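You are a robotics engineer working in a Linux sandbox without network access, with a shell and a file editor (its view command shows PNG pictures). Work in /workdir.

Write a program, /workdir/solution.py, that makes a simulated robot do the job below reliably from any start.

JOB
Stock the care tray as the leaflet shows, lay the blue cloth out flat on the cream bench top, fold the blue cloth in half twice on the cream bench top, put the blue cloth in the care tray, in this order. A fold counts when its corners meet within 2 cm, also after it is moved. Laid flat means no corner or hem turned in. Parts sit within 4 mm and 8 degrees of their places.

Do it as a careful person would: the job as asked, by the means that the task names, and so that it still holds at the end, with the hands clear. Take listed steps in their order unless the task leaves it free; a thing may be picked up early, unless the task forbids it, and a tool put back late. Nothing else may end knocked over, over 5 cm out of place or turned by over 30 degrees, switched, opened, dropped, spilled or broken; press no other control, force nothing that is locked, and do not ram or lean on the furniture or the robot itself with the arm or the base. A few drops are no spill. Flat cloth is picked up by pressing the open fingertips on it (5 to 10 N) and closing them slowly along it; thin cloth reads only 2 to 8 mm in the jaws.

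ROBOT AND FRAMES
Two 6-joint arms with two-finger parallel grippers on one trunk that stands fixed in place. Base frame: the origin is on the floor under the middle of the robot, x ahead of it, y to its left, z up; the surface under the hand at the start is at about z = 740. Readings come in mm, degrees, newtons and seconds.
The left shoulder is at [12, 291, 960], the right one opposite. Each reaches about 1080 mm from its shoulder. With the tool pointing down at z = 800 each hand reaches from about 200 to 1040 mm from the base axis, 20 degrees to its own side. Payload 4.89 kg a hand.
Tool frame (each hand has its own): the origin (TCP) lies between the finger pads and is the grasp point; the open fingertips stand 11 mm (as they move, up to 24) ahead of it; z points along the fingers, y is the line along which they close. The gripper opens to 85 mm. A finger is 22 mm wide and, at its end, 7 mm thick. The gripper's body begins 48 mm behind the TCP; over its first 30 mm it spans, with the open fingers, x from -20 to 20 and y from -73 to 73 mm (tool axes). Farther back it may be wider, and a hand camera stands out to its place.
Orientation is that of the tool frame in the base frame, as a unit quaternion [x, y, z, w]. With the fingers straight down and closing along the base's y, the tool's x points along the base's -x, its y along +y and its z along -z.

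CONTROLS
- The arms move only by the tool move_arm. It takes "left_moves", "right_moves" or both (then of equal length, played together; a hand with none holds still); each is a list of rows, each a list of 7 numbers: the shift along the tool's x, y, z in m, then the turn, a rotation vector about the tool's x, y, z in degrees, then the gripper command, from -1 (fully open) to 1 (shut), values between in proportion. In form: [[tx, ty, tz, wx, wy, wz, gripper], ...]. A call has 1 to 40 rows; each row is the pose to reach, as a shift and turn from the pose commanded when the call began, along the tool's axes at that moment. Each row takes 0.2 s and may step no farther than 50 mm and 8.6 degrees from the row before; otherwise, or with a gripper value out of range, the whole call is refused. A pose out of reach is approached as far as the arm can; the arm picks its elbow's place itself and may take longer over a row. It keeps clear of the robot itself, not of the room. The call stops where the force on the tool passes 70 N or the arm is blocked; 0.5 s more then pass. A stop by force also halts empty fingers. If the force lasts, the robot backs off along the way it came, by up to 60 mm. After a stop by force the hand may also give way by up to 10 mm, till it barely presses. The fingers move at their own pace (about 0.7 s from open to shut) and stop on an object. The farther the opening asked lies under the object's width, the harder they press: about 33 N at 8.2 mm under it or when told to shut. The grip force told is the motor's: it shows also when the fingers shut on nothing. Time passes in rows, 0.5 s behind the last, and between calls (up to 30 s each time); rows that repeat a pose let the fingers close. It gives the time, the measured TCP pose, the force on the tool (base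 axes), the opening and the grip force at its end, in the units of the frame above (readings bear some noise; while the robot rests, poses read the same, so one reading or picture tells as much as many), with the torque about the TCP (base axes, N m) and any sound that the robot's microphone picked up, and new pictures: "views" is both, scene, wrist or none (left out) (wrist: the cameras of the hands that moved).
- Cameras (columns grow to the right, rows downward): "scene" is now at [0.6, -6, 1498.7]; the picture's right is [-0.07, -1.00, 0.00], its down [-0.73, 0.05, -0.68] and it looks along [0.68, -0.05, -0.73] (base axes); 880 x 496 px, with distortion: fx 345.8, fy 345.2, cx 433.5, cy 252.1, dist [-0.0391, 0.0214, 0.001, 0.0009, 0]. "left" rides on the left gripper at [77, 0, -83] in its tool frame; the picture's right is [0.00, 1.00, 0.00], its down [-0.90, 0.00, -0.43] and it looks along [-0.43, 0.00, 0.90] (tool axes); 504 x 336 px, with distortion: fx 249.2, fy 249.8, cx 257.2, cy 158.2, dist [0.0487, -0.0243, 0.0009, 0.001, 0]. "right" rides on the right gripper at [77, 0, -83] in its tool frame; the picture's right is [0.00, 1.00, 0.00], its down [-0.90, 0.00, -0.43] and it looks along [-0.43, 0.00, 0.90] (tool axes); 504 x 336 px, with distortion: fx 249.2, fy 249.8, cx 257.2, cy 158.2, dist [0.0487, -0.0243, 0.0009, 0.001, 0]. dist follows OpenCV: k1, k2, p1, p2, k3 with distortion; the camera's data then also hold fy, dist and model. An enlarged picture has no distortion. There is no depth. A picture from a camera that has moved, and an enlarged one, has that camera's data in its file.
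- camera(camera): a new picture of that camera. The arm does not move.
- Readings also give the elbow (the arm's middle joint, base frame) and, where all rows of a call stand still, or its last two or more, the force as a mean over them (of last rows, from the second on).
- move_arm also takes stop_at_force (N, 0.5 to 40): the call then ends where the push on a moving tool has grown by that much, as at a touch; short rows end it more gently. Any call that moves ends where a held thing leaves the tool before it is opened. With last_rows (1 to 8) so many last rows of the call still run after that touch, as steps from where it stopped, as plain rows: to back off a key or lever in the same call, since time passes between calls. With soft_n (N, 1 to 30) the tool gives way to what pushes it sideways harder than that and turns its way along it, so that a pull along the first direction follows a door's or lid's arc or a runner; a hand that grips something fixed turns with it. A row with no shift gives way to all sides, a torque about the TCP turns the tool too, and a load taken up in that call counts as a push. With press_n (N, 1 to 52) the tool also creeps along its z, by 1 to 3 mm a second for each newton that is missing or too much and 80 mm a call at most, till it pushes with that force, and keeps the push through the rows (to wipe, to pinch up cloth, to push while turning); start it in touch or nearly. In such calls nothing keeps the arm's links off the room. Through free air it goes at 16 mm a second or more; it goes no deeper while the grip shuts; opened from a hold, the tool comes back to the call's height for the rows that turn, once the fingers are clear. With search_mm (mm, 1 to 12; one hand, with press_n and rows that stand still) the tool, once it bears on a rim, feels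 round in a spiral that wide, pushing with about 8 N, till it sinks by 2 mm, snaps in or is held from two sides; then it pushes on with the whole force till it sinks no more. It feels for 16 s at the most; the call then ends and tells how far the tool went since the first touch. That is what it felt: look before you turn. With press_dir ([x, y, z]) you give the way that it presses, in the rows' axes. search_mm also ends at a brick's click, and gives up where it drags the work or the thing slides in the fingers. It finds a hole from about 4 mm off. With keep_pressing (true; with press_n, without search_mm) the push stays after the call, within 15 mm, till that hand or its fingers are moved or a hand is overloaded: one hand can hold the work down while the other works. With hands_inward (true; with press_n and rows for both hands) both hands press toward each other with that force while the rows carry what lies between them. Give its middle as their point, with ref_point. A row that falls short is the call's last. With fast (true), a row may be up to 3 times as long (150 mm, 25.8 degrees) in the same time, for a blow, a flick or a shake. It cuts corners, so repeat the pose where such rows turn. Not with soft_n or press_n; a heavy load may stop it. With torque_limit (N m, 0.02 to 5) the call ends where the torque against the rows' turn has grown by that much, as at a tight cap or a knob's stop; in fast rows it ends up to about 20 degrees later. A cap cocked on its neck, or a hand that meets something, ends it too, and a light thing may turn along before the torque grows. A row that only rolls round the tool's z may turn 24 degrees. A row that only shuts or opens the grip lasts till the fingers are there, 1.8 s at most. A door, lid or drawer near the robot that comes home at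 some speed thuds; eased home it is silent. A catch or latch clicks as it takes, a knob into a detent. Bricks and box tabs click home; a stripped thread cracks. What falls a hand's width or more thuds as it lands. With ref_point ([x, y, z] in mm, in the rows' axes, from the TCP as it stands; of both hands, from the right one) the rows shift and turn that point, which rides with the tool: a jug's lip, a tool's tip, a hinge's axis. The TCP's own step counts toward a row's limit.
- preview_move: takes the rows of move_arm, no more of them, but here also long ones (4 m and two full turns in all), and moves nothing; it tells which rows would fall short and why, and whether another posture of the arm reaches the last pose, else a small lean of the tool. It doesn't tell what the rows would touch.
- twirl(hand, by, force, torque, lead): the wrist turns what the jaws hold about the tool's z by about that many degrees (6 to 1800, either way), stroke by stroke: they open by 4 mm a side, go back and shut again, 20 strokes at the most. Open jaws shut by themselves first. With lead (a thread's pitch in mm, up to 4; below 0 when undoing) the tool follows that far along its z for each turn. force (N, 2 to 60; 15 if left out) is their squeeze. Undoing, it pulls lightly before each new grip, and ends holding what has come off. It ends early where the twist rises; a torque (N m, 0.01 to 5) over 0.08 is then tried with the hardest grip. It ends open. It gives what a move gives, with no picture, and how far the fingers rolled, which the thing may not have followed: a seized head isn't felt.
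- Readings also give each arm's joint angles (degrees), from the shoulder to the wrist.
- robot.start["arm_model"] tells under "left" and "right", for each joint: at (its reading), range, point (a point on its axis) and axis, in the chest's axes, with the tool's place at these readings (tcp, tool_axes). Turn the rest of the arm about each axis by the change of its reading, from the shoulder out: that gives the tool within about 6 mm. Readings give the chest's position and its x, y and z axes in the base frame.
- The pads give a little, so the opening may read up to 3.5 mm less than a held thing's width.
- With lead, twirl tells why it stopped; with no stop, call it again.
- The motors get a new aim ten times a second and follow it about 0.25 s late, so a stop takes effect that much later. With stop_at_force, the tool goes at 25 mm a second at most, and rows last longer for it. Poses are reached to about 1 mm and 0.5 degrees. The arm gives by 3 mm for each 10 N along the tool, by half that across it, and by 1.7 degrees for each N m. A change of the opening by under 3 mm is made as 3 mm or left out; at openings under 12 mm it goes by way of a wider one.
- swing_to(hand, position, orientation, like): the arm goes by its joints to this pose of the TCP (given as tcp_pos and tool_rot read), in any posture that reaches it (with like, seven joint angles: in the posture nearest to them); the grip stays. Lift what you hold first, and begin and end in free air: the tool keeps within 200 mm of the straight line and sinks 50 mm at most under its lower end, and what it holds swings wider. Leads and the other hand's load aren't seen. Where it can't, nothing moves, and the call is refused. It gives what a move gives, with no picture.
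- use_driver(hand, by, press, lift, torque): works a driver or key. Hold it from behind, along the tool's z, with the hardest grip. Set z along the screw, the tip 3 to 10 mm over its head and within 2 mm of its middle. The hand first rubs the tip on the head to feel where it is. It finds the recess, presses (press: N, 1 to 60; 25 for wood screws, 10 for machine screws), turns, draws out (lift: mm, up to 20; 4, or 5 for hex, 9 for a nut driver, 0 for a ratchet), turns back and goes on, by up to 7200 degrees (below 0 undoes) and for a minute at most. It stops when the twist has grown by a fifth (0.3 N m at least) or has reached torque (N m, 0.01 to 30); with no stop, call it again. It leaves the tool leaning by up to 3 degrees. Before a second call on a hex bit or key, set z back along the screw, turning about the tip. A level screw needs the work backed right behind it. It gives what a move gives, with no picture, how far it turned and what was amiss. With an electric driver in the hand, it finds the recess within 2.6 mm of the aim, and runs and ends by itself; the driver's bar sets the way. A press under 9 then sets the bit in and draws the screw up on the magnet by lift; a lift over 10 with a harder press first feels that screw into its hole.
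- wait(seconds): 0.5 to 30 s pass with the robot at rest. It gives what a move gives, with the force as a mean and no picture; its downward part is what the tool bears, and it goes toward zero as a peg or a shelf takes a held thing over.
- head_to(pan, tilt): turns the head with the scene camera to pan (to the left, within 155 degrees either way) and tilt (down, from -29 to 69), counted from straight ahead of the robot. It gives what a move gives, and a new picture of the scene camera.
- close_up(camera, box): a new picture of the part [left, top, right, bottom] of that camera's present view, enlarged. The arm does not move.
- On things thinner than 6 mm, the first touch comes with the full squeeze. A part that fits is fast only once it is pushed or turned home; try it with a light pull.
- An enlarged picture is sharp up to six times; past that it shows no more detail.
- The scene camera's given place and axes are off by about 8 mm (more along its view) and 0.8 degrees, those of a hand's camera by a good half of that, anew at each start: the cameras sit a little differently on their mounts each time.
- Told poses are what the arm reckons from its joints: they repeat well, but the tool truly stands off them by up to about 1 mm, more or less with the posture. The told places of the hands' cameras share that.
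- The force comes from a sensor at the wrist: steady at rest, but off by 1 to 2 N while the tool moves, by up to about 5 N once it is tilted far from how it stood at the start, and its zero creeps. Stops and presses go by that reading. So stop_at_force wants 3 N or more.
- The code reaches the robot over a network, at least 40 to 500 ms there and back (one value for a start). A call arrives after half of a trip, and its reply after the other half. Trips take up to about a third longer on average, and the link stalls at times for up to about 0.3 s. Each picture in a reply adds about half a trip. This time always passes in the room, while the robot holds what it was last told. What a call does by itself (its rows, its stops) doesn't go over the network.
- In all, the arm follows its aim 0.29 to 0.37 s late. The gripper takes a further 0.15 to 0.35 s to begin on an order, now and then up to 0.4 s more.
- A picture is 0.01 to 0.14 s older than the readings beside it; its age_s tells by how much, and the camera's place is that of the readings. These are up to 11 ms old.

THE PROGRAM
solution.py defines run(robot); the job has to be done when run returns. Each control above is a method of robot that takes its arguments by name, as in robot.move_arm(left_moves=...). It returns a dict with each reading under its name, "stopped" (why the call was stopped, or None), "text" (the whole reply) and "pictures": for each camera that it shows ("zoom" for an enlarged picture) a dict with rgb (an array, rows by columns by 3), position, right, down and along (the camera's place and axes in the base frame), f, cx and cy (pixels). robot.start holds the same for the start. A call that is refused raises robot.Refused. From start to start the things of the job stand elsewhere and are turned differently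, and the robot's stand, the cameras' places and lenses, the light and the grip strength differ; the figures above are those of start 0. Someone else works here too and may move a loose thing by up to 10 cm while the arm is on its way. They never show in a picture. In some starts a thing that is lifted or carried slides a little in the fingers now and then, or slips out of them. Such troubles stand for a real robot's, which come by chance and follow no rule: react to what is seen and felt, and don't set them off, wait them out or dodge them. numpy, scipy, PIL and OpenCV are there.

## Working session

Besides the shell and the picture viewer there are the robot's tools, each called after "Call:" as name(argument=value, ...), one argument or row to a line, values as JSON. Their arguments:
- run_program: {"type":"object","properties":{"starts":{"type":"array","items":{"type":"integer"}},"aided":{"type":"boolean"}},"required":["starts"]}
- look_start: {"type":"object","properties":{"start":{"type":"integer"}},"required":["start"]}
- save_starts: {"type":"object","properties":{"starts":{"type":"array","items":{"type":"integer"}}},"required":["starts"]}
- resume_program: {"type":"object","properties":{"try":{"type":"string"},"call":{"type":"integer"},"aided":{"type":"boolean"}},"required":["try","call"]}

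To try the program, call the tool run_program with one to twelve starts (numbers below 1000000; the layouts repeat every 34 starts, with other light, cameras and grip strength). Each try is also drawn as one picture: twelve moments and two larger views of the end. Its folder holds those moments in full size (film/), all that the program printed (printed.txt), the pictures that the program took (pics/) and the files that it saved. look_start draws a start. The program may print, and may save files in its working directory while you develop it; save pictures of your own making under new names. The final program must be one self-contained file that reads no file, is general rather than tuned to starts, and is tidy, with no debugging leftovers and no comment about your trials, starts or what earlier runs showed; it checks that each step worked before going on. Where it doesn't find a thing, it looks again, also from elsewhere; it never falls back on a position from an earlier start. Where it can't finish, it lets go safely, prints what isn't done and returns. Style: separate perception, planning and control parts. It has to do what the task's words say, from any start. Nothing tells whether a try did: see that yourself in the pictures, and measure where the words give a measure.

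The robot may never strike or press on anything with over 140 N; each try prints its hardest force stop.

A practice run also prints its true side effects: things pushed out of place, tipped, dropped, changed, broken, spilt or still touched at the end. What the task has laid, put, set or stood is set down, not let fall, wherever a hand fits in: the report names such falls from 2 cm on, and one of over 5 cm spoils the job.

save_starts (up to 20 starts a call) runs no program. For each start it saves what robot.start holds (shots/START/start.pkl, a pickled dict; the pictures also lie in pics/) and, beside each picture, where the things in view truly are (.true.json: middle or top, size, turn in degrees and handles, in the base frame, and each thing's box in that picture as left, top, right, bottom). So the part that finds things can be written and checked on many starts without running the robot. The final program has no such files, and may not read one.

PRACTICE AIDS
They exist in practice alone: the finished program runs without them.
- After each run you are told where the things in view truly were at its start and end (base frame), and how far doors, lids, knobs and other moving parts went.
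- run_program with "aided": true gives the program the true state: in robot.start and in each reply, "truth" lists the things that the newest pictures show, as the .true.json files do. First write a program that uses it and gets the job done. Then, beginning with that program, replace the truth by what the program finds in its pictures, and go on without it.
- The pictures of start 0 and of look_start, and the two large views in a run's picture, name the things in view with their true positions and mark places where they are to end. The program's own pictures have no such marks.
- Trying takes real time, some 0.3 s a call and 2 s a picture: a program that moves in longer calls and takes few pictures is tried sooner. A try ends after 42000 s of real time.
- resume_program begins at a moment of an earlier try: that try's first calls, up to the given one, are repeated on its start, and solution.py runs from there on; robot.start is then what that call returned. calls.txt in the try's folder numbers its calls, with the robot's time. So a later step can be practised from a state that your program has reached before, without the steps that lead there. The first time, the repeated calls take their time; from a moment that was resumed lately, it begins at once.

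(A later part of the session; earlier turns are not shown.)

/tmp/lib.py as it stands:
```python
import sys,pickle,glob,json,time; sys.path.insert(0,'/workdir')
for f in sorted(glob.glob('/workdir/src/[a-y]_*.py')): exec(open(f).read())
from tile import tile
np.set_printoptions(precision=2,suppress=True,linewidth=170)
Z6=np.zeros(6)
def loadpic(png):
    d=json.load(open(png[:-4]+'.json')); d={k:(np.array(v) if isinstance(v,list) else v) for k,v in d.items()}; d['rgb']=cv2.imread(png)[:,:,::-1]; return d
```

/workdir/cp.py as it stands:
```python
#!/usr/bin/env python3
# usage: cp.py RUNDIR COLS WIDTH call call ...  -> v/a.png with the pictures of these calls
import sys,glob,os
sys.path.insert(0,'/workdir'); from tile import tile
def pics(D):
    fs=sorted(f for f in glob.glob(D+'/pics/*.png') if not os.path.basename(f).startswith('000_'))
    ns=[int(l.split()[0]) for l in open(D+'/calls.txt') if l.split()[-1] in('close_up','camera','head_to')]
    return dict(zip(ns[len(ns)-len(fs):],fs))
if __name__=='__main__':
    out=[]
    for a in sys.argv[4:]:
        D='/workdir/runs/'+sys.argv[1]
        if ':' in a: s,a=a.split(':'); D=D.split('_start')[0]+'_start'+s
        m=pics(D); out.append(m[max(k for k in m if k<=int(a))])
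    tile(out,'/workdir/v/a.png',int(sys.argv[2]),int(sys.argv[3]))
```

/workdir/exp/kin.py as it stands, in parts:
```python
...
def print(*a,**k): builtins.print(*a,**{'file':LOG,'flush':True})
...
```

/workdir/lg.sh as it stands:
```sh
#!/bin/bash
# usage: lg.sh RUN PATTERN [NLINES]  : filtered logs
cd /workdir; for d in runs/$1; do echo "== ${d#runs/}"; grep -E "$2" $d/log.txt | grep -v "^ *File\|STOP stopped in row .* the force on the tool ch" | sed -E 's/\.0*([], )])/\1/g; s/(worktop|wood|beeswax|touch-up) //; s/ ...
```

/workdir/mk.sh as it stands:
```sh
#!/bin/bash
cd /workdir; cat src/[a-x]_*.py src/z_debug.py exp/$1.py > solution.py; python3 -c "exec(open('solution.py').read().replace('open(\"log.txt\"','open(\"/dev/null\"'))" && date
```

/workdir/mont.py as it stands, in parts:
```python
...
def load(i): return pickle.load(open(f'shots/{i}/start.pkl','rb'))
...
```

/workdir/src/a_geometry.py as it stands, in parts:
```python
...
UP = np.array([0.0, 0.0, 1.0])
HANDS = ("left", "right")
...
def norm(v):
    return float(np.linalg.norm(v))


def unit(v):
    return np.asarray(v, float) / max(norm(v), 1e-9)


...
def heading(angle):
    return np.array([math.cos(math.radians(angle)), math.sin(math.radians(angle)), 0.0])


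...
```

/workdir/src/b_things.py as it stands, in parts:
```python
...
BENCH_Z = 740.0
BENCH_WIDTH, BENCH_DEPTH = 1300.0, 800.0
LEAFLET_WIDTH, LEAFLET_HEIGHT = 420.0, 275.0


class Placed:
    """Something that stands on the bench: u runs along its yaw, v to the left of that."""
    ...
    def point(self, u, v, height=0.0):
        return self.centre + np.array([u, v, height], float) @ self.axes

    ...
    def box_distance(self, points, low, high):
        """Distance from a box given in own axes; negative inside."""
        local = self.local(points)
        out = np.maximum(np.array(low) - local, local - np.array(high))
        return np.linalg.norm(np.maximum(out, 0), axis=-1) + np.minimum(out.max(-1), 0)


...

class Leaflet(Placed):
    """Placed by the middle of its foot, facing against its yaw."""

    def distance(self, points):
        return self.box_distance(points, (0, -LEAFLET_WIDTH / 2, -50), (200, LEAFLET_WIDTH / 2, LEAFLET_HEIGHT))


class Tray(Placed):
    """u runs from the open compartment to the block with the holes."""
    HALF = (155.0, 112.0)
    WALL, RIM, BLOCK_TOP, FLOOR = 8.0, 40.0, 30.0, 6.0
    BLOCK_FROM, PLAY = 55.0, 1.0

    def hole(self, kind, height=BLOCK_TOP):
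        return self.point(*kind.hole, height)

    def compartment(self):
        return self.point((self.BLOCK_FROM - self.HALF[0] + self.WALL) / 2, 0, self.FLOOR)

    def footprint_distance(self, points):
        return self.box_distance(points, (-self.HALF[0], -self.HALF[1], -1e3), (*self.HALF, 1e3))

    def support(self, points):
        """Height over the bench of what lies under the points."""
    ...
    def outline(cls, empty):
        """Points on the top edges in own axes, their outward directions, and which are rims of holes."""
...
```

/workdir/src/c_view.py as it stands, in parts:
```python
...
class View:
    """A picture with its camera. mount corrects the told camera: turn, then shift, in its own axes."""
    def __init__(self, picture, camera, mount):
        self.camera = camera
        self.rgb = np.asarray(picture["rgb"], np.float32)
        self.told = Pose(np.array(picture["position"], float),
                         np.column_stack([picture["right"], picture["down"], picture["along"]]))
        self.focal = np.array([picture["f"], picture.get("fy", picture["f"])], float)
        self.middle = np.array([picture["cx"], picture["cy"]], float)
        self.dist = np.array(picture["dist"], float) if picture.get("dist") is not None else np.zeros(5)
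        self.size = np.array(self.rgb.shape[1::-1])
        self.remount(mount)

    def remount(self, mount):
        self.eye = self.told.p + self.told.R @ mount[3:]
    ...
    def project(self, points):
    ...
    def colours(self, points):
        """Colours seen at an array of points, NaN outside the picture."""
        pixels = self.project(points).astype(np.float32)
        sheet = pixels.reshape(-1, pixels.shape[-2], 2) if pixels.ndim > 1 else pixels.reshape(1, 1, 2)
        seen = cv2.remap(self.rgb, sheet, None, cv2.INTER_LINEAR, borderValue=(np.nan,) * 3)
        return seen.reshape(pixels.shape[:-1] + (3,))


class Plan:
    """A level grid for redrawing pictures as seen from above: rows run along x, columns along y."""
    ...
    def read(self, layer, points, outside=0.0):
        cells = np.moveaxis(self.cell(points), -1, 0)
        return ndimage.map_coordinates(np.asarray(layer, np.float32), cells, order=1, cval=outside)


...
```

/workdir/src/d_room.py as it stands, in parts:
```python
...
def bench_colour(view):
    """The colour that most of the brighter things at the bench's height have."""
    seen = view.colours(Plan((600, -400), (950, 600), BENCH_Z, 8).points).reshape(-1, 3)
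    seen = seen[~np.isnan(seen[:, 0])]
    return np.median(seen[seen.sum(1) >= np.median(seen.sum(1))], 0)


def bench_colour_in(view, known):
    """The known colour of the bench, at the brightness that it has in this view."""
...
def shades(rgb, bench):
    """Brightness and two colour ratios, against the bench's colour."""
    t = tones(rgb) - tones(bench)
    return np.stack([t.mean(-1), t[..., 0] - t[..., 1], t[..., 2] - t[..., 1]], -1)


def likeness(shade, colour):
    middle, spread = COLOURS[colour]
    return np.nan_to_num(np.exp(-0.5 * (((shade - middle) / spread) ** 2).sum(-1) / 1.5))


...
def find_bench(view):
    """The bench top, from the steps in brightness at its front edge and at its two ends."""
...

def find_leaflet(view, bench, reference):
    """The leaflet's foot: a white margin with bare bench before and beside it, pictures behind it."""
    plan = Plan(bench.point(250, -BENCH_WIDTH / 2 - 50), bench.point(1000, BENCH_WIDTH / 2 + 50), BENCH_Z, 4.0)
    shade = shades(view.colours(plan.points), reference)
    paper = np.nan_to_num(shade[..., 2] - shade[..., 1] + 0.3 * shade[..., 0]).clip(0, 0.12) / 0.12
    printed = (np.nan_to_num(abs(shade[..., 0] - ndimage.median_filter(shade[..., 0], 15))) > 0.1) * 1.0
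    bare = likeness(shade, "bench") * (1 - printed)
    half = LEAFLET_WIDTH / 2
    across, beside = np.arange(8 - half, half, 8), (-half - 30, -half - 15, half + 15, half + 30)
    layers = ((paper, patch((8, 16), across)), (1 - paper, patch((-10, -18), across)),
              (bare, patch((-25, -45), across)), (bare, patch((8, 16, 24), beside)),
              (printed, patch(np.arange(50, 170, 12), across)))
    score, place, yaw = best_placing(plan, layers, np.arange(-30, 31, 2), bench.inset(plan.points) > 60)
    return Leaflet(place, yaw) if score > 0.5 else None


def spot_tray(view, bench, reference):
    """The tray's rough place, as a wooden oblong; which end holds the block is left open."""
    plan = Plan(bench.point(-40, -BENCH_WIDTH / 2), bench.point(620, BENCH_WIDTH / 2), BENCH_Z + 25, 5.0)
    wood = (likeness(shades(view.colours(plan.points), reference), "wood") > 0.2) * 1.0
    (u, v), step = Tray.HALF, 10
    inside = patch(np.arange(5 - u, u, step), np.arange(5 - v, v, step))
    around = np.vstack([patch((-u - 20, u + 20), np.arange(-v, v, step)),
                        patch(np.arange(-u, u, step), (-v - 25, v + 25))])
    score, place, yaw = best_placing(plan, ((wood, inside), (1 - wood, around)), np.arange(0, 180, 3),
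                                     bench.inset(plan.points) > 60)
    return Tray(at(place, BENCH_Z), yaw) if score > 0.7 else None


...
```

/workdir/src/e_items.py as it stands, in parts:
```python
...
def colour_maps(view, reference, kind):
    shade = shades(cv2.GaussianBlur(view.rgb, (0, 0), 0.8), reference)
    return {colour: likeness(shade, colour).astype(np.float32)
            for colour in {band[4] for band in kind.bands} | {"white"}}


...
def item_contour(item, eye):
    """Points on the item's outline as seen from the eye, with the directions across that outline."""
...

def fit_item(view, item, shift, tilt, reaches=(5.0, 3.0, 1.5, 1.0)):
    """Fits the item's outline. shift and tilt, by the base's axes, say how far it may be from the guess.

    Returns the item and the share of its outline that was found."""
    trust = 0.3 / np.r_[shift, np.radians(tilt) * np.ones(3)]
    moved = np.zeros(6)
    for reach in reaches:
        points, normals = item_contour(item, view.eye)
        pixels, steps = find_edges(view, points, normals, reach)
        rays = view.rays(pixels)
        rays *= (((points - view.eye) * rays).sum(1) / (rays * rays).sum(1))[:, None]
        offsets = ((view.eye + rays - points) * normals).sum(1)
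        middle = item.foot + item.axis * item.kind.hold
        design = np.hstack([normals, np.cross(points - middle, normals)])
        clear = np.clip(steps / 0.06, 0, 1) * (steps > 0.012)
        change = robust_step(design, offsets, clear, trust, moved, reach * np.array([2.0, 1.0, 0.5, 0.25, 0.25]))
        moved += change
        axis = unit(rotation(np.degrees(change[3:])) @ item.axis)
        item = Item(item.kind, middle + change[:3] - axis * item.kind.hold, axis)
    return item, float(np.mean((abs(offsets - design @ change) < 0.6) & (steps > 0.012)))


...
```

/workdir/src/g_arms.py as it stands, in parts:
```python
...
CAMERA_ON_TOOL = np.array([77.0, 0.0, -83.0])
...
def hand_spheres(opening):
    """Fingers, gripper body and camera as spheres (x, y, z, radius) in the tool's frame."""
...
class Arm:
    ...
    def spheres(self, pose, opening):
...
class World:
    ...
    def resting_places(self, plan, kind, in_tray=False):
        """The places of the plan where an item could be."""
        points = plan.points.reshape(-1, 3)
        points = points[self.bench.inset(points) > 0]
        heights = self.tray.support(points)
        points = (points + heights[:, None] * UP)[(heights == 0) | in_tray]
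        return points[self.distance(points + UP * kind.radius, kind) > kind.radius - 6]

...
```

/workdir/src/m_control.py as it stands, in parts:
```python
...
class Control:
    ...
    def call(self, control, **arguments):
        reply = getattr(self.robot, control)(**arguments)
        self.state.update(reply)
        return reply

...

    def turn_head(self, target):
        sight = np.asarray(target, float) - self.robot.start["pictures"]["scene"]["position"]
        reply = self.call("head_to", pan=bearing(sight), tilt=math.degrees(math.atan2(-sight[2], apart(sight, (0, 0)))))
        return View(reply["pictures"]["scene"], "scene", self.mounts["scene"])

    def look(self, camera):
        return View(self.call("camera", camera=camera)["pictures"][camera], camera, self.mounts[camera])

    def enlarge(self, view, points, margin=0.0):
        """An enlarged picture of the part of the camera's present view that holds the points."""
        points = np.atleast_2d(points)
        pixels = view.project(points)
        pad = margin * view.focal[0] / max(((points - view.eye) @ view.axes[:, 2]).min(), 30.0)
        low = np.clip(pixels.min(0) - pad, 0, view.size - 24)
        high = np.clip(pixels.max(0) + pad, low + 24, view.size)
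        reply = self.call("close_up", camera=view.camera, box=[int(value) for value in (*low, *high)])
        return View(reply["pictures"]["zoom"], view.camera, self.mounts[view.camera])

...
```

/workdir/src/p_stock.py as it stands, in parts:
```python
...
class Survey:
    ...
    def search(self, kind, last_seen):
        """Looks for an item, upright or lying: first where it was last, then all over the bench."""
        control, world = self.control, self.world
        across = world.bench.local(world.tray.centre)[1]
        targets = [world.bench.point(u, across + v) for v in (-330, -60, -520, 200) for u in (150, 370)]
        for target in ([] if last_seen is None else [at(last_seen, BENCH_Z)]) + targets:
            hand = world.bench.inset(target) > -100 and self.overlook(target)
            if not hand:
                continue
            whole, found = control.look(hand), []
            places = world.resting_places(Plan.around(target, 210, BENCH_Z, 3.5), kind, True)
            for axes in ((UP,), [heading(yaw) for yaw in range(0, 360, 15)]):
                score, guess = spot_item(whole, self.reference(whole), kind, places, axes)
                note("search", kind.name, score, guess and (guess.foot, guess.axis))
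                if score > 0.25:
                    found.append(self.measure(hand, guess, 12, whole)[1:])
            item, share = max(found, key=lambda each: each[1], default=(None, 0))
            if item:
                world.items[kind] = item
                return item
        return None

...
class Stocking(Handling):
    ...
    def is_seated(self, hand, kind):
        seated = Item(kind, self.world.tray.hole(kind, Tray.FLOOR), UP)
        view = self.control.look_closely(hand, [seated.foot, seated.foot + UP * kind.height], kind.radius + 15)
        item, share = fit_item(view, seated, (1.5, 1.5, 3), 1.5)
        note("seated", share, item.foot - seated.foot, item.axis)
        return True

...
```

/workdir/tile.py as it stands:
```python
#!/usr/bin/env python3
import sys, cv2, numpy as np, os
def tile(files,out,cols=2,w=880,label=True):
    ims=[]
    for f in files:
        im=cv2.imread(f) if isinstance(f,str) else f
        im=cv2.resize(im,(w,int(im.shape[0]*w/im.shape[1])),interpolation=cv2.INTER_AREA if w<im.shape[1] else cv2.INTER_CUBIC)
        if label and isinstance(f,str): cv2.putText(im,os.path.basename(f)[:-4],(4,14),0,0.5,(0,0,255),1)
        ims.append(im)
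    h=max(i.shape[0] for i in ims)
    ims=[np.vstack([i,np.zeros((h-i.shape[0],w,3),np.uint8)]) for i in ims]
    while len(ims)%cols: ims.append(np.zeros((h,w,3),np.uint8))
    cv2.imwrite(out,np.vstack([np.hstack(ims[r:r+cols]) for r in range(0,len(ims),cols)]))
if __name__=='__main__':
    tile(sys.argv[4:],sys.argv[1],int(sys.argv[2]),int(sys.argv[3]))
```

```bash
cd /workdir; ./cp.py 015_start1 3 560 49 115 116 3:49 3:173 3:175; python3 - <<'E'
import json
d=json.load(open('/workdir/shots/1/pics/000_scene.true.json')); d=d if isinstance(d,list) else d.get('things',d)
print([(t['name'],t.get('centre'),t.get('yaw'),t.get('size')) for t in d if 'leaf' in t['name']])
E
head -1 runs/015_start1/log.txt
```

```text
[]
   53 #47 tray [660.3,-219.2,740.] -89.9 ((660.0 -220.0 760.0) -90.0) bench [480.8,-49.,740.] -0.25 leaf ([939.7,-86.1,740.] -26.0)
```

View /workdir/v/a.png

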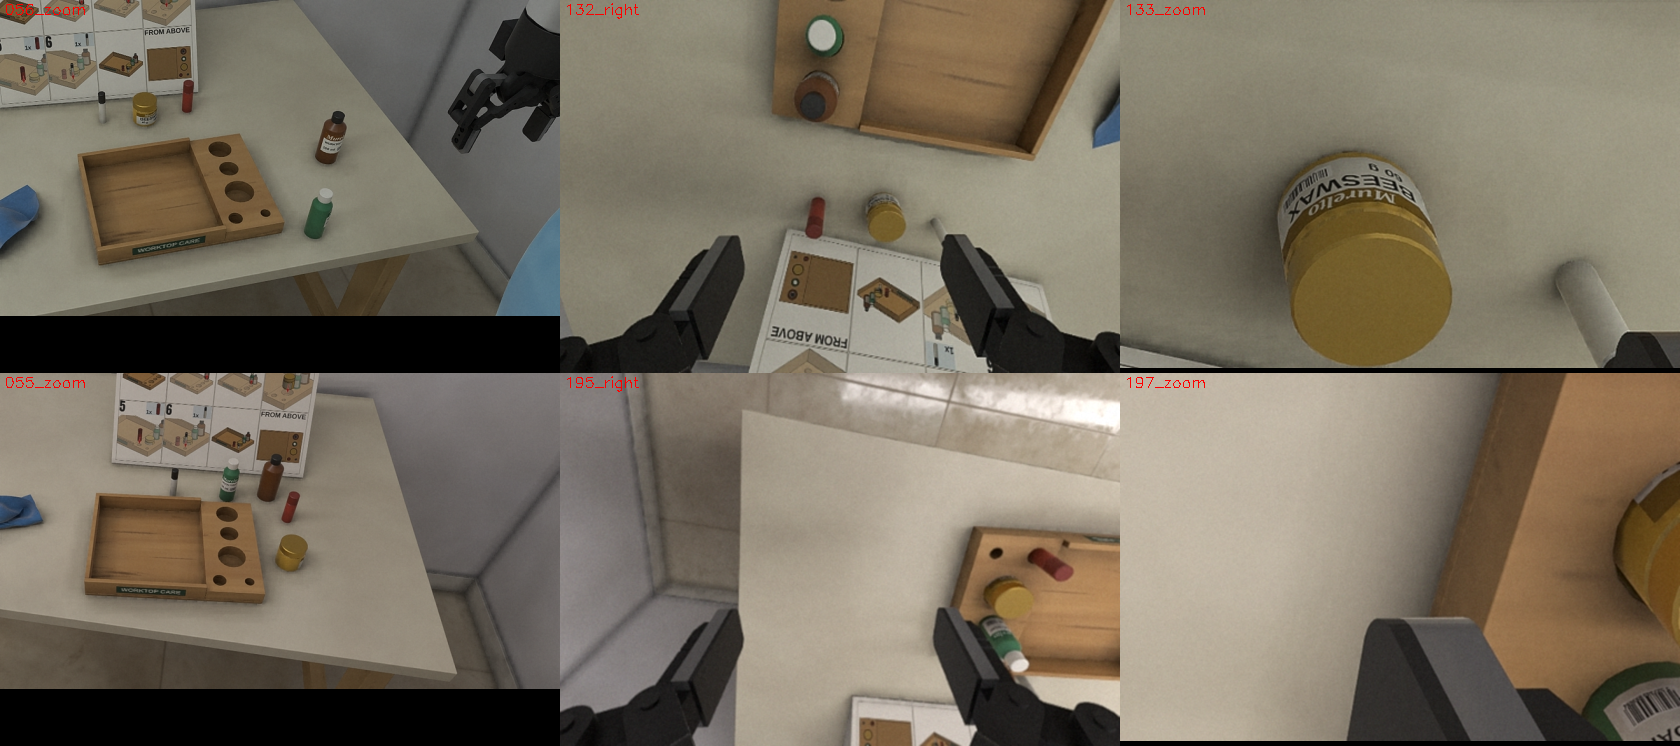

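```bash
cd /workdir; cat > /tmp/l.py <<'E'
exec(open('/tmp/lib.py').read())
from cp import pics
ims=[]
for s,c,yaw in ((1,(1058,-144,873),-5),(3,(1001,-25,873),3)):
    D='runs/015_start%d'%s; mounts,refs=pickle.load(open(D+'/cal.pkl','rb')); m=pics(D)
    v=View(loadpic(m[47]),'scene',mounts['scene'])
    for lean in (25,):
        up=heading(yaw)*math.sin(math.radians(lean))+UP*math.cos(math.radians(lean))
        a,b=np.mgrid[190:-190:-1,260:-260:-1]
        P=np.array(c)+a[...,None]*up+b[...,None]*heading(yaw+90)
        im=np.nan_to_num(v.colours(P))[:,:,::-1].astype(np.uint8).copy()
        for t in range(-150,151,50): cv2.line(im,(0,190-t),(8,190-t),(0,0,255)); 
        for t in range(-250,251,50): cv2.line(im,(260-t,0),(260-t,8),(0,0,255))
        ims.append(im)
tile(ims,'v/a.png',2,780)
import re
for D in sorted(glob.glob('runs/01[345]*')): print(D[5:],re.search(r'bench.*',open(D+'/log.txt').read()).group(0))
E
python3 /tmp/l.py; grep -l leaflet shots/*/pics/*.true.json | wc -l
```

```text
013_start0 bench [482.6,-99.,740.] -0.25 leaf ([993.5,-140.1,740.] -14.0)
013_start15 bench [431.9,351.,740.] 0.50 leaf ([888.,125.2,740.] 2.00)
013_start5 bench [482.,47.,740.] 0.00 leaf ([956.,-177.,740.] -16.0)
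014_start0 bench [481.6,-99.,740.] -0.25 leaf ([980.5,-156.1,740.] -12.0)
014_start1 bench [480.8,-49.,740.] -0.25 leaf ([939.7,-86.1,740.] -26.0)
014_start15 bench [432.,350.,740.] 0.00 leaf ([882.,122.,740.] 2.00)
014_start2 bench [482.4,101.,740.] -0.25 leaf ([1017.4,87.9,740.] -10.0)
014_start3 bench [481.9,203.,740.] -0.25 leaf ([920.8,-22.1,740.] 4.00)
014_start4 bench [481.4,100.,740.] -0.25 leaf ([960.4,-17.1,740.] -2.00)
014_start6 bench [530.,0.,740.] -0.25 leaf ([1024.9,-53.1,740.] -4.00)
014_start7 bench [530.6,-100.,740.] -0.25 leaf ([985.5,-185.1,740.] 8.00)
015_start0 bench [480.6,-99.,740.] -0.25 leaf ([979.5,-156.1,740.] -12.0)
015_start1 bench [480.8,-49.,740.] -0.25 leaf ([939.7,-86.1,740.] -26.0)
015_start3 bench [481.9,203.,740.] -0.25 leaf ([924.8,-34.1,740.] 6.00)
015_start6 bench [531.,0.,740.] -0.25 leaf ([1025.9,-53.1,740.] -4.00)
3
```

View /workdir/v/a.png

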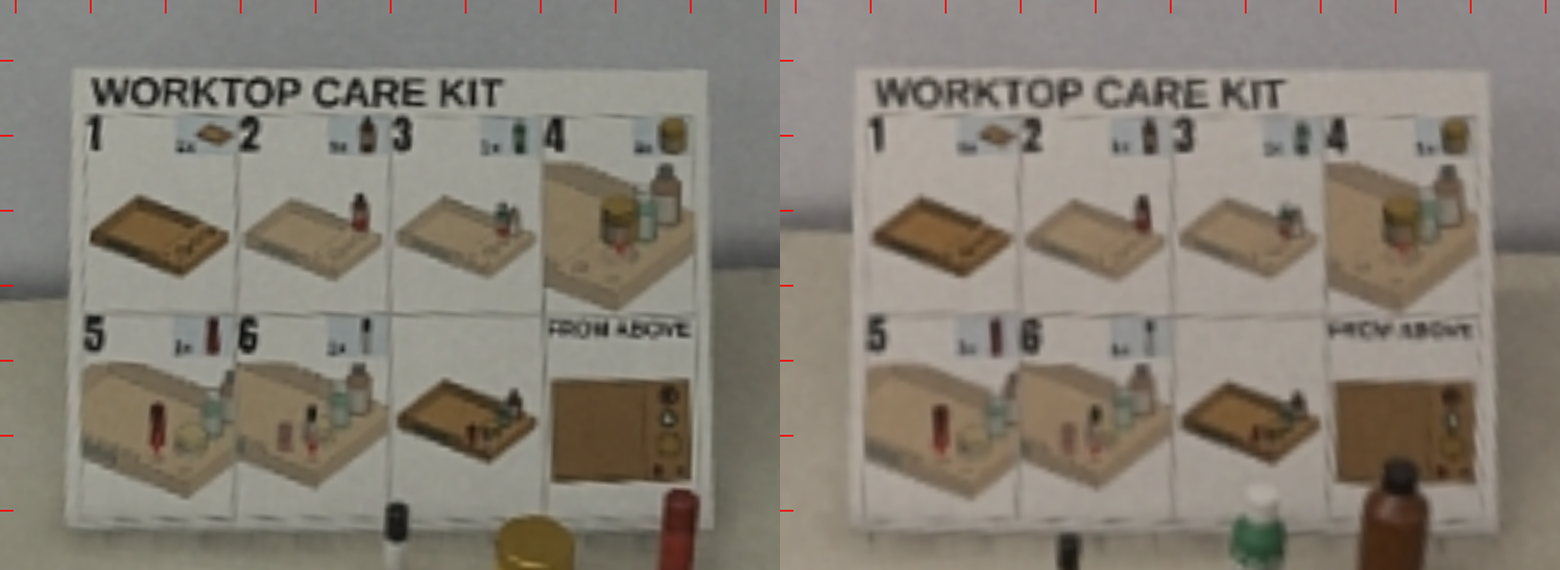

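```bash
cd /workdir; python3 - <<'E'
s=open('src/b_things.py').read()
a=s.index('class Leaflet('); b=s.index('class Tray(')
s=s[:a]+'''class Leaflet(Placed):
    """Placed by the middle of its foot; it leans back toward its yaw."""
    WIDTH, LENGTH, LEAN = 420.0, 297.0, 27.0
    # Its pictures: across, up the sheet, half width, half height, and how brown they are.
    PICTURES = ((153, 190, 36, 16, 1.0), (51, 190, 36, 16, 0.5), (-51, 190, 36, 16, 0.5), (-153, 195, 48, 35, 0.55),
                (153, 70, 48, 33, 0.5), (51, 72, 46, 30, 0.5), (-51, 70, 36, 16, 1.0), (-153, 64, 45, 33, 1.1))

    @classmethod
    def pattern(cls):
        """Points of the sheet and round it in own axes, and how brown each is."""
        across, up = np.mgrid[-250:251:12.5, -20:290:12.5].reshape(2, -1)
        brown = sum(shade * ((abs(across - v) <= width) & (abs(up - h) <= height))
                    for v, h, width, height, shade in cls.PICTURES)
        lean = math.radians(cls.LEAN)
        return np.column_stack([up * math.sin(lean), across, up * math.cos(lean)]), brown

    def distance(self, points):
        lean, local = math.radians(self.LEAN), self.local(points)
        before = local[..., 2] * math.sin(lean) - local[..., 0] * math.cos(lean)
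        return np.maximum(before, self.box_distance(points, (0, -self.WIDTH / 2, -50), (200, self.WIDTH / 2, 275)))


'''+s[b:]
s=s.replace("LEAFLET_WIDTH, LEAFLET_HEIGHT = 420.0, 275.0\n","")
open('src/b_things.py','w').write(s)
s=open('src/d_room.py').read()
a=s.index('def find_leaflet('); b=s.index('def spot_tray(')
s=s[:a]+'''def find_leaflet(view, bench, reference):
    """The leaflet, from the pattern of its brown pictures, or None."""
    shade = shades(view.rgb, reference)
    brown = (shade[..., 1] - shade[..., 2]).clip(0, 0.6)
    local, pattern = Leaflet.pattern()
    middle, yaw = bench.point(500, 0), bench.yaw
    for span, step, turns, blur, every in (((200, 520), 16.0, range(-24, 25, 12), 3.0, 3),
                                           ((24, 24), 4.0, np.arange(-12, 12.1, 1.5), 1.0, 1)):
        smooth = cv2.GaussianBlur(brown.astype(np.float32), (0, 0), blur)
        feet = Plan(middle[:2] - span, middle[:2] + span, BENCH_Z, step).points.reshape(-1, 3)
        model, best = unit(pattern[::every] - pattern[::every].mean()), []
        for turn in turns:
            pixels = view.project(feet[:, None] + local[::every] @ Placed(middle, yaw + turn).axes)
            seen = cv2.remap(smooth, pixels.astype(np.float32), None, cv2.INTER_LINEAR)
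            scores = seen @ model / (np.linalg.norm(seen - seen.mean(1, keepdims=True), axis=1) + 0.3)
            best.append((scores.max(), feet[np.argmax(scores)], yaw + turn))
        score, middle, yaw = max(best, key=lambda match: match[0])
    note("leaflet", score)
    return Leaflet(middle, yaw) if score > 0.4 else None


'''+s[b:]
open('src/d_room.py','w').write(s)
E
cat >> /tmp/lib.py <<'E'
def note(*a): print(*[np.round(x,2) if isinstance(x,(float,np.ndarray,np.floating)) else x for x in a],end=' ')
def truth(n): return None
from cp import pics
E
cat > /tmp/l.py <<'E'
exec(open('/tmp/lib.py').read())
for D in sorted(glob.glob('runs/01[45]*')):
    mounts,refs=pickle.load(open(D+'/cal.pkl','rb')); m=pics(D)
    v=View(loadpic(m[47]),'scene',mounts['scene']); b=find_bench(v); t=time.time(); l=find_leaflet(v,b,bench_colour_in(v,refs['scene']))
    print(D[5:],l and (l.point(148.5*math.sin(math.radians(27)),0),l.yaw),round(time.time()-t,1))
sc=[]
note=lambda *a: sc.append(round(a[1],2))
for D in sorted(glob.glob('shots/*')):
    v=View(loadpic(D+'/pics/000_scene.png'),'scene',Z6); l=find_leaflet(v,find_bench(v),bench_colour(v))
print(sc)
E
python3 /tmp/l.py
```

```text
leaflet 0.78 014_start0 (array([1042.61, -166.91,  740.  ]), -15.25) 0.3
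leaflet 0.7 014_start1 (array([1039.8 , -142.52,  740.  ]), -6.25) 0.3
leaflet 0.77 014_start15 (array([943.42, 142.  , 740.  ]), 0.0) 0.3
leaflet 0.81 014_start2 (array([1084.32,   76.51,  740.  ]), -12.25) 0.3
leaflet 0.73 014_start3 (array([981.22, -27.95, 740.  ]), 2.75) 0.2
leaflet 0.77 014_start4 (array([1028.82,  -12.24,  740.  ]), -1.75) 0.3
leaflet 0.8 014_start6 (array([1089.01,  -53.52,  740.  ]), -6.25) 0.3
leaflet 0.8 014_start7 (array([1045.19, -167.92,  740.  ]), 8.75) 0.3
leaflet 0.78 015_start0 (array([1042.05, -165.2 ,  740.  ]), -13.75) 0.3
leaflet 0.7 015_start1 (array([1039.8 , -142.52,  740.  ]), -6.25) 0.3
leaflet 0.73 015_start3 (array([981.22, -27.95, 740.  ]), 2.75) 0.3
leaflet 0.8 015_start6 (array([1086.18,  -51.76,  740.  ]), -4.75) 0.3
[np.float64(0.77), np.float64(0.7), np.float64(0.63), np.float64(0.65), np.float64(0.81), np.float64(0.79), np.float64(0.8), np.float64(0.67), np.float64(0.73), np.float64(0.6), np.float64(0.77), np.float64(0.78), np.float64(0.81), np.float64(0.76), np.float64(0.69), np.float64(0.61), np.float64(0.73), np.float64(0.76), np.float64(0.81), np.float64(0.69), np.float64(0.8), np.float64(0.74), np.float64(0.75), np.float64(0.59), np.float64(0.77), np.float64(0.81), np.float64(0.81), np.float64(0.8), np.float64(0.76), np.float64(0.67), np.float64(0.8), np.float64(0.79), np.float64(0.72), np.float64(0.71)]
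```

```bash
cd /workdir; python3 - <<'E'
s=open('src/c_view.py').read()
s=s.replace('''        self.remount(mount)

    def remount''','''        self.unhidden = np.ones(self.rgb.shape[:2], np.float32)
        self.remount(mount)

    def hide(self, spheres):
        """Marks the parts of the picture that show the robot, given as spheres."""
        for *centre, radius in spheres:
            depth = (centre - self.eye) @ self.axes[:, 2]
            if depth > radius + 10:
                size = (radius + 2) * self.focal[0] * norm(centre - self.eye) / depth ** 2
                cv2.circle(self.unhidden, tuple(int(value) for value in self.project(centre)), int(size), 0, -1)
        return self

    def remount''')
open('src/c_view.py','w').write(s)
s=open('src/e_items.py').read()
s=s.replace("likeness(shade, colour).astype(np.float32)\n","likeness(shade, colour).astype(np.float32) * view.unhidden\n")
s=s.replace("def fit_item(view, item, shift, tilt, reaches=(5.0, 3.0, 1.5, 1.0)):","def fit_item(view, item, shift, tilt, above=0.0):")
s=s.replace('''    """Fits the item's outline. shift''','''    """Fits the item's outline above a height. shift''')
s=s.replace('''    for reach in reaches:
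        points, normals = item_contour(item, view.eye)
''','''    for reach in (5.0, 3.0, 1.5, 1.0):
        points, normals = item_contour(item, view.eye)
        points, normals = points[points[:, 2] > above], normals[points[:, 2] > above]
''')
open('src/e_items.py','w').write(s)
s=open('src/m_control.py').read()
s=s.replace('''        return View(reply["pictures"]["scene"], "scene", self.mounts["scene"])
''','''        return self._view(reply["pictures"]["scene"], "scene")
''').replace('''        return View(self.call("camera", camera=camera)["pictures"][camera], camera, self.mounts[camera])''','''        return self._view(self.call("camera", camera=camera)["pictures"][camera], camera)''').replace('''        return View(reply["pictures"]["zoom"], view.camera, self.mounts[view.camera])''','''        return self._view(reply["pictures"]["zoom"], view.camera)''')
s=s.replace('''    def turn_head(''','''    def _view(self, picture, camera):
        return View(picture, camera, self.mounts[camera]).hide(np.vstack([self.spheres(hand) for hand in HANDS]))

    def turn_head(''')
open('src/m_control.py','w').write(s)
s=open('src/p_stock.py').read()
s=s.replace("            if item:\n                world.items[kind] = item\n                return item","            if share > 0.72:\n                world.items[kind] = item\n                return item")
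s=s.replace("for v in (-330, -60, -520, 200) for u in (150, 370)]","for v in (-270, 0, -500, 230) for u in (350, 140)]")
s=s.replace("item, share = fit_item(view, seated, (1.5, 1.5, 3), 1.5)","item, share = fit_item(view, seated, (1, 1, 3), 0.7, BENCH_Z + Tray.BLOCK_TOP + 3)")
open('src/p_stock.py','w').write(s)
s=open('src/g_arms.py').read()
s=s.replace('''        return points[self.distance(points + UP * kind.radius, kind) > kind.radius - 6]''','''        return points[self.distance(points + UP * kind.radius, kind) > kind.radius - 8]''')
open('src/g_arms.py','w').write(s)
E
cat > /tmp/l.py <<'E'
exec(open('/tmp/lib.py').read())
CAM=np.column_stack([[0,1,0],[-0.9026,0,-0.4305],[-0.4305,0,0.9026]])
D='runs/015_start1'; mounts,refs=pickle.load(open(D+'/cal.pkl','rb')); m=pics(D); ims=[]
for n,op in ((115,85),(125,64)):
    v=View(loadpic(m[n]),'right',mounts['right']); R=v.told.R@CAM.T; P=v.told.p-R@CAMERA_ON_TOOL
    h=hand_spheres(op); h[:,:3]=P+h[:,:3]@R.T; v.hide(h)
    im=v.rgb[:,:,::-1].copy(); im[...,2]+=(1-v.unhidden)*90; im=im.clip(0,255).astype(np.uint8)
    l=Leaflet((1039.8-67.4*0.994,-142.5+7.3,740),-6.25); q=v.project([l.point(0,-210),l.point(0,210),l.point(135,210,265),l.point(135,-210,265)])
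    cv2.polylines(im,[q.astype(np.int32)],True,(0,255,0)); ims.append(im)
tile(ims,'v/a.png',2,600)
E
python3 /tmp/l.py
```

```text
(no output)
```

View /workdir/v/a.png

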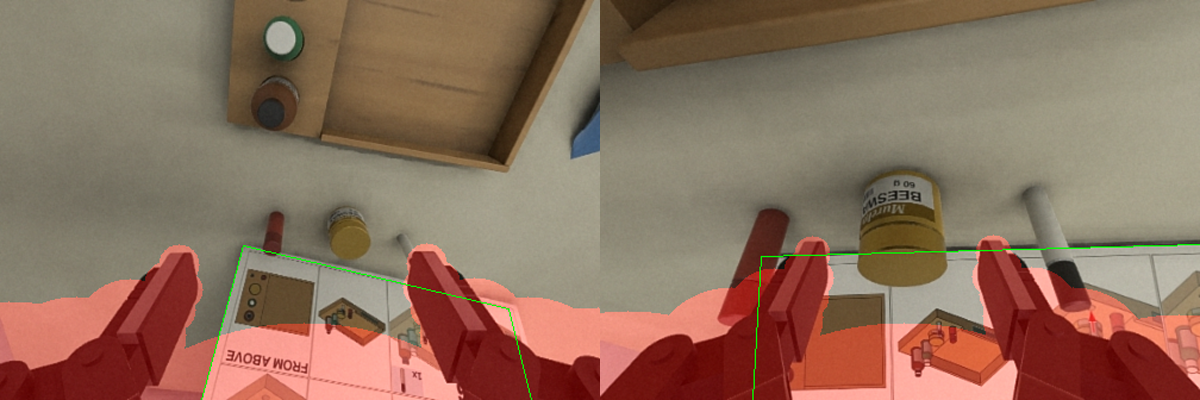

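```bash
cd /workdir; python3 - <<'E'
s=open('src/c_view.py').read()
s=s.replace('''            if depth > radius + 10:
                size = (radius + 2) * self.focal[0] * norm(centre - self.eye) / depth ** 2
''','''            if depth > max(3 * radius, 0.5 * norm(centre - self.eye)):
                size = (radius + 3) * self.focal[0] / depth
''')
open('src/c_view.py','w').write(s)
E
./mk.sh r1
```

```text
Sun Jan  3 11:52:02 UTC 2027
```

Call:
run_program(
  starts=[1,3,8,9,10,11],
  aided=true,
)

```text
start 1: the program ran to its end; ended at 192 s after 193 calls; force stops 0; side effects: none; picture: runs/016_start1/film.png
truly, at the start (base frame, mm): care tray middle [660.0, -220.0, 760.0], turned -90.0 degrees; worktop oil bottle middle [703.0, -525.0, 793.0], turned -90.0 degrees; wood soap bottle middle [539.0, -427.0, 789.0], turned -2.0 degrees; beeswax jar middle [886.0, -215.0, 766.0], turned -69.0 degrees; touch-up stick middle [895.0, -307.0, 775.0], turned -139.0 degrees; touch-up pen middle [897.0, -132.0, 776.0], turned -73.0 degrees; blue cloth middle [661.0, 143.0, 757.0], its own corners [[657.0, 269.0, 741.0], [666.0, 164.0, 740.0], [752.0, 32.0, 741.0], [601.0, 159.0, 741.0]], 26% lying open; cream bench top top [880.0, -50.0, 740.0], turned -90.0 degrees; care tray top [660.0, -174.0, 746.0], turned -90.0 degrees
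truly, at the end (base frame, mm): care tray middle [660.0, -220.0, 760.0], turned -90.0 degrees; worktop oil bottle middle [738.0, -325.0, 799.0], turned -90.0 degrees; wood soap bottle middle [685.0, -324.0, 795.0], turned -91.0 degrees; beeswax jar middle [629.0, -324.0, 772.0], turned 179.0 degrees; touch-up stick middle [573.0, -298.0, 781.0], turned -169.0 degrees; touch-up pen middle [573.0, -350.0, 782.0], turned -42.0 degrees; blue cloth middle [661.0, 143.0, 757.0], its own corners [[657.0, 269.0, 741.0], [666.0, 164.0, 740.0], [752.0, 32.0, 741.0], [601.0, 159.0, 741.0]], 26% lying open; cream bench top top [880.0, -50.0, 740.0], turned -90.0 degrees; care tray top [660.0, -174.0, 746.0], turned -90.0 degrees

start 3: the program ran to its end; ended at 190 s after 193 calls; force stops 0; side effects: none; picture: runs/016_start3/film.png
truly, at the start (base frame, mm): care tray middle [660.0, 20.0, 760.0], turned -84.0 degrees; worktop oil bottle middle [848.0, -160.0, 793.0], turned 93.0 degrees; wood soap bottle middle [830.0, -77.0, 789.0], turned -95.0 degrees; beeswax jar middle [670.0, -195.0, 766.0], turned 24.0 degrees; touch-up stick middle [783.0, -199.0, 775.0], turned -11.0 degrees; touch-up pen middle [814.0, 35.0, 776.0], turned -77.0 degrees; blue cloth middle [683.0, 417.0, 759.0], its own corners [[677.0, 545.0, 744.0], [655.0, 428.0, 741.0], [767.0, 329.0, 741.0], [648.0, 416.0, 785.0]], 19% lying open; cream bench top top [880.0, 200.0, 740.0], turned -90.0 degrees; care tray top [655.0, 66.0, 746.0], turned -84.0 degrees
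truly, at the end (base frame, mm): care tray middle [660.0, 20.0, 760.0], turned -84.0 degrees; worktop oil bottle middle [747.0, -76.0, 799.0], turned -84.0 degrees; wood soap bottle middle [696.0, -81.0, 795.0], turned -86.0 degrees; beeswax jar middle [640.0, -87.0, 772.0], turned -87.0 degrees; touch-up stick middle [581.0, -68.0, 781.0], turned -42.0 degrees; touch-up pen middle [588.0, -119.0, 782.0], turned -57.0 degrees; blue cloth middle [683.0, 417.0, 759.0], its own corners [[677.0, 545.0, 744.0], [655.0, 428.0, 741.0], [767.0, 329.0, 741.0], [648.0, 416.0, 785.0]], 19% lying open; cream bench top top [880.0, 200.0, 740.0], turned -90.0 degrees; care tray top [655.0, 66.0, 746.0], turned -84.0 degrees

start 8: the program ran to its end; ended at 213 s after 193 calls; force stops 0; side effects: none; picture: runs/016_start8/film.png
truly, at the start (base frame, mm): care tray middle [705.0, -209.0, 760.0], turned -91.0 degrees; worktop oil bottle middle [980.0, -275.0, 793.0], turned 104.0 degrees; wood soap bottle middle [703.0, -453.0, 789.0], turned 131.0 degrees; beeswax jar middle [976.0, -390.0, 766.0], turned 145.0 degrees; touch-up stick middle [782.0, -522.0, 775.0], turned 49.0 degrees; touch-up pen middle [955.0, -92.0, 776.0], turned -64.0 degrees; blue cloth middle [778.0, 158.0, 757.0], its own corners [[721.0, 263.0, 741.0], [740.0, 161.0, 744.0], [865.0, 63.0, 741.0], [850.0, 199.0, 741.0]], 26% lying open; cream bench top top [930.0, -50.0, 740.0], turned -90.0 degrees; care tray top [705.0, -163.0, 746.0], turned -91.0 degrees
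truly, at the end (base frame, mm): care tray middle [705.0, -209.0, 760.0], turned -91.0 degrees; worktop oil bottle middle [781.0, -314.0, 799.0], turned -91.0 degrees; wood soap bottle middle [730.0, -314.0, 795.0], turned -87.0 degrees; beeswax jar middle [672.0, -314.0, 772.0], turned -88.0 degrees; touch-up stick middle [616.0, -286.0, 781.0], turned 38.0 degrees; touch-up pen middle [617.0, -338.0, 782.0], turned -34.0 degrees; blue cloth middle [778.0, 158.0, 757.0], its own corners [[721.0, 263.0, 741.0], [740.0, 161.0, 744.0], [865.0, 63.0, 741.0], [850.0, 199.0, 741.0]], 26% lying open; cream bench top top [930.0, -50.0, 740.0], turned -90.0 degrees; care tray top [705.0, -163.0, 746.0], turned -91.0 degrees

start 9: the program ran to its end; ended at 240 s after 211 calls; force stops 0; side effects: none; picture: runs/016_start9/film.png
truly, at the start (base frame, mm): care tray middle [716.0, -127.0, 760.0], turned -86.0 degrees; worktop oil bottle middle [756.0, -406.0, 793.0], turned 25.0 degrees; wood soap bottle middle [544.0, -280.0, 789.0], turned -43.0 degrees; beeswax jar middle [634.0, -346.0, 766.0], turned -157.0 degrees; touch-up stick middle [893.0, -286.0, 775.0], turned -159.0 degrees; touch-up pen middle [864.0, -70.0, 776.0], turned -113.0 degrees; blue cloth middle [673.0, 205.0, 757.0], its own corners [[634.0, 320.0, 744.0], [645.0, 221.0, 742.0], [777.0, 131.0, 741.0], [610.0, 175.0, 741.0]], 23% lying open; cream bench top top [930.0, 50.0, 740.0], turned -90.0 degrees; care tray top [713.0, -81.0, 746.0], turned -86.0 degrees
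truly, at the end (base frame, mm): care tray middle [716.0, -127.0, 760.0], turned -86.0 degrees; worktop oil bottle middle [801.0, -227.0, 799.0], turned -85.0 degrees; wood soap bottle middle [749.0, -230.0, 795.0], turned -86.0 degrees; beeswax jar middle [692.0, -233.0, 772.0], turned -85.0 degrees; touch-up stick middle [635.0, -211.0, 781.0], turned -179.0 degrees; touch-up pen middle [639.0, -263.0, 782.0], turned -83.0 degrees; blue cloth middle [673.0, 205.0, 757.0], its own corners [[634.0, 320.0, 744.0], [645.0, 221.0, 742.0], [777.0, 131.0, 741.0], [610.0, 175.0, 741.0]], 23% lying open; cream bench top top [930.0, 50.0, 740.0], turned -90.0 degrees; care tray top [713.0, -81.0, 746.0], turned -86.0 degrees

start 10: the program ran to its end; ended at 200 s after 190 calls; force stops 0; side effects: none; picture: runs/016_start10/film.png
truly, at the start (base frame, mm): care tray middle [647.0, -115.0, 760.0], turned -86.0 degrees; worktop oil bottle middle [798.0, -370.0, 793.0], turned -179.0 degrees; wood soap bottle middle [849.0, -128.0, 789.0], turned 134.0 degrees; beeswax jar middle [635.0, -391.0, 766.0], turned -161.0 degrees; touch-up stick middle [869.0, -188.0, 775.0], turned -147.0 degrees; touch-up pen middle [809.0, -35.0, 776.0], turned -96.0 degrees; blue cloth middle [681.0, 215.0, 757.0], its own corners [[636.0, 325.0, 741.0], [649.0, 232.0, 746.0], [786.0, 138.0, 741.0], [610.0, 160.0, 741.0]], 25% lying open; cream bench top top [880.0, 50.0, 740.0], turned -90.0 degrees; care tray top [644.0, -70.0, 746.0], turned -86.0 degrees
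truly, at the end (base frame, mm): care tray middle [647.0, -115.0, 760.0], turned -86.0 degrees; worktop oil bottle middle [732.0, -215.0, 799.0], turned -87.0 degrees; wood soap bottle middle [680.0, -218.0, 795.0], turned -87.0 degrees; beeswax jar middle [623.0, -222.0, 772.0], turned -84.0 degrees; touch-up stick middle [565.0, -201.0, 781.0], turned -177.0 degrees; touch-up pen middle [569.0, -252.0, 782.0], turned -76.0 degrees; blue cloth middle [681.0, 215.0, 757.0], its own corners [[636.0, 325.0, 741.0], [649.0, 232.0, 746.0], [786.0, 138.0, 741.0], [610.0, 160.0, 741.0]], 25% lying open; cream bench top top [880.0, 50.0, 740.0], turned -90.0 degrees; care tray top [644.0, -70.0, 746.0], turned -86.0 degrees

start 11: the program ran to its end; ended at 269 s after 190 calls; force stops 0; side effects: none; picture: runs/016_start11/film.png
truly, at the start (base frame, mm): care tray middle [659.0, -94.0, 760.0], turned -96.0 degrees; worktop oil bottle middle [834.0, -221.0, 793.0], turned -55.0 degrees; wood soap bottle middle [807.0, -334.0, 789.0], turned -137.0 degrees; beeswax jar middle [538.0, -399.0, 766.0], turned 176.0 degrees; touch-up stick middle [729.0, -362.0, 775.0], turned -84.0 degrees; touch-up pen middle [827.0, -47.0, 776.0], turned -66.0 degrees; blue cloth middle [629.0, 257.0, 757.0], its own corners [[615.0, 381.0, 741.0], [617.0, 282.0, 741.0], [711.0, 143.0, 741.0], [670.0, 287.0, 743.0]], 24% lying open; cream bench top top [880.0, 100.0, 740.0], turned -90.0 degrees; care tray top [663.0, -48.0, 746.0], turned -96.0 degrees
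truly, at the end (base frame, mm): care tray middle [659.0, -94.0, 760.0], turned -96.0 degrees; worktop oil bottle middle [727.0, -206.0, 799.0], turned -96.0 degrees; wood soap bottle middle [674.0, -201.0, 795.0], turned -97.0 degrees; beeswax jar middle [617.0, -195.0, 772.0], turned -93.0 degrees; touch-up stick middle [564.0, -164.0, 781.0], turned -105.0 degrees; touch-up pen middle [559.0, -215.0, 782.0], turned -56.0 degrees; blue cloth middle [629.0, 257.0, 757.0], its own corners [[615.0, 381.0, 741.0], [617.0, 282.0, 741.0], [711.0, 143.0, 741.0], [670.0, 287.0, 743.0]], 24% lying open; cream bench top top [880.0, 100.0, 740.0], turned -90.0 degrees; care tray top [663.0, -48.0, 746.0], turned -96.0 degrees
```

```bash
cd /workdir; ./lg.sh '016*' 'seated|held|LOST|spiral|Trouble:|Error|STOCKED|NOWAY|SHORT|relay|righting' 14
```

```text
== 016_start1
83 #79 seated 0.84 [1,0.4,-1.5] [0,-0,1]
110 #106 seated 0.92 [-0.6,0,0.2] [0,0,1]
138 #136 seated 0.94 [0.1,0.7,1] [0,0,1]
164 #163 seated 0.87 [0.8,0.3,0.1] [-0,0,1]
190 #190 seated 1 [-1.2,-0.2,1.4] [0,0,1]
192 #193 STOCKED
== 016_start10
88 #76 seated 0.90 [1.4,-0.7,-1.7] [0,0,1]
121 #106 seated 0.91 [-0.8,0.1,2] [-0,0,1]
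146 #133 seated 0.85 [-0.8,-0.6,0.7] [0,0,1]
171 #160 seated 0.97 [-0,-0.2,-0.1] [0,0,1]
197 #187 seated 0.98 [-1.1,-0.1,1.3] [0,0,1]
200 #190 STOCKED
== 016_start11
119 #79 seated 0.94 [0.4,-0.4,-1.2] [0,0,1]
157 #106 seated 0.88 [-0.9,0.1,1.4] [0,0,1]
192 #133 seated 0.88 [-0.2,0.7,0.9] [0,-0,1]
228 #160 seated 0.79 [0.7,-0.2,0.2] [0,0,1]
263 #187 seated 0.95 [-0.8,-0.4,1.2] [0,0,1]
267 #190 STOCKED
== 016_start3
91 #79 seated 0.94 [-0.1,-0.2,-2] [0,0,1]
116 #109 seated 0.89 [-0.5,0.1,1.5] [0,0,1]
141 #136 seated 0.91 [0.3,0.3,0.8] [0,-0,1]
164 #163 seated 0.77 [0.5,-0,-0.6] [-0,-0,1]
187 #190 seated 0.97 [-0.2,-0.6,1.6] [0,0,1]
190 #193 STOCKED
== 016_start8
92 #79 seated 0.91 [0.3,-0.7,-0.4] [-0,0,1]
128 #109 seated 0.91 [-0.5,0.2,1.6] [0,0,1]
154 #136 seated 0.71 [-2.2,0.6,-2.2] [0,-0,1]
183 #163 seated 0.85 [0.4,-0,-0.7] [-0,-0,1]
210 #190 seated 0.98 [-0.3,-0.5,1.6] [0,0,1]
213 #193 STOCKED
== 016_start9
108 #85 seated 0.92 [0.6,-1,-1.8] [0,0,1]
131 #106  held 4 true ([0.2,-0.4,4] 0 -87)
140 #115 seated 0.95 [-0.5,0.1,0.1] [0,0,1]
167 #142 seated 0.88 [-0.1,0.9,0.3] [0,-0,1]
196 #169 seated 0.97 [0.7,0.4,0.5] [-0,0,1]
236 #208 seated 0.97 [-0.2,-0.3,1.7] [0,0,1]
239 #211 STOCKED
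```

```bash
cd /workdir; ./lg.sh 016_start1 . | sed -n '/#106/,/#136/p';  ./lg.sh 016_start9 . | sed -n '/#169/,/#208/p' | head -20; ./cp.py 016_start1 3 400 109 112 115
```

```text
110 #106 seated 0.92 [-0.6,0,0.2] [0,0,1]
112 #109 measure jar 0.65 ([898.1,-211.6,740] [0,0,1]) [12.1,3.4,0]
114 #112 measure jar 0.79 ([886.2,-213.5,740] [-0,0,1]) [0.1,1.5,0]
114 #112 label 292.0
118 #115 measure jar 0.69 ([885.6,-213.9,740] [-0,0,1]) [-0.4,1.1,-0]
124 #119 grip 48 16.4
131 #129 tray 0.56 [0,-0.4,0] 270.1 ([0.4,1.1,-20] -90)
136 #132 down [0.5,0.3,-0.1] [-0.1,0.4,1.2]
138 #136 seated 0.94 [0.1,0.7,1] [0,0,1]
196 #169 seated 0.97 [0.7,0.4,0.5] [-0,0,1]
199 #171 search pen 0.45 ([954.3,-201.5,740] [0,0,1])
199 #172 measure pen 0.48 ([953.9,-204.1,740] [0,-0,1]) [89.9,-134.1,-0]
199 #172 search pen 0.36 ([940.6,-209,747] [0.9,0.5,0])
199 #173 measure pen 0.44 ([953.5,-204.2,747] [0.8,0.6,-0]) [117.7,-111.8,-29]
202 #175 search pen 0.32 ([758.3,-582.1,740] [0,0,1])
202 #176 measure pen 0.52 ([756,-581.1,740] [-0,-0,1]) [-108,-511.1,-0]
202 #176 search pen 0.34 ([752.5,-242.4,777] [0.3,1,0])
202 #177 measure pen 0.55 ([739.2,-240.7,777] [0.4,0.9,0]) [-110.4,-137.7,1]
207 #179 search pen 0.44 ([864.4,-68,740] [0,0,1])
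207 #180 measure pen 0.95 ([863.7,-69,740] [0,0,1]) [-0.3,1,0]
207 #180 search pen 0.48 ([944.6,-15,747] [-0.9,-0.5,0])
207 #181 measure pen 0.49 ([934.3,-1.7,747] [-0.7,-0.7,0]) [45.3,42.4,-29]
210 #184 measure pen 0.91 ([863.4,-69.2,740] [0,0,1]) [-0.6,0.8,0]
210 #184 label None
214 #187 measure pen 0.82 ([863.8,-69.2,740.1] [0,0,1]) [-0.2,0.8,0.1]
221 #191 grip 14 30.7
227 #201 tray 0.48 [0.1,0.1,0] 273.9 ([-0.2,0.2,-20] -86)
233 #204 down [0.9,0.2,-0.1] [0.7,0.8,0.5]
236 #208 seated 0.97 [-0.2,-0.3,1.7] [0,0,1]
```

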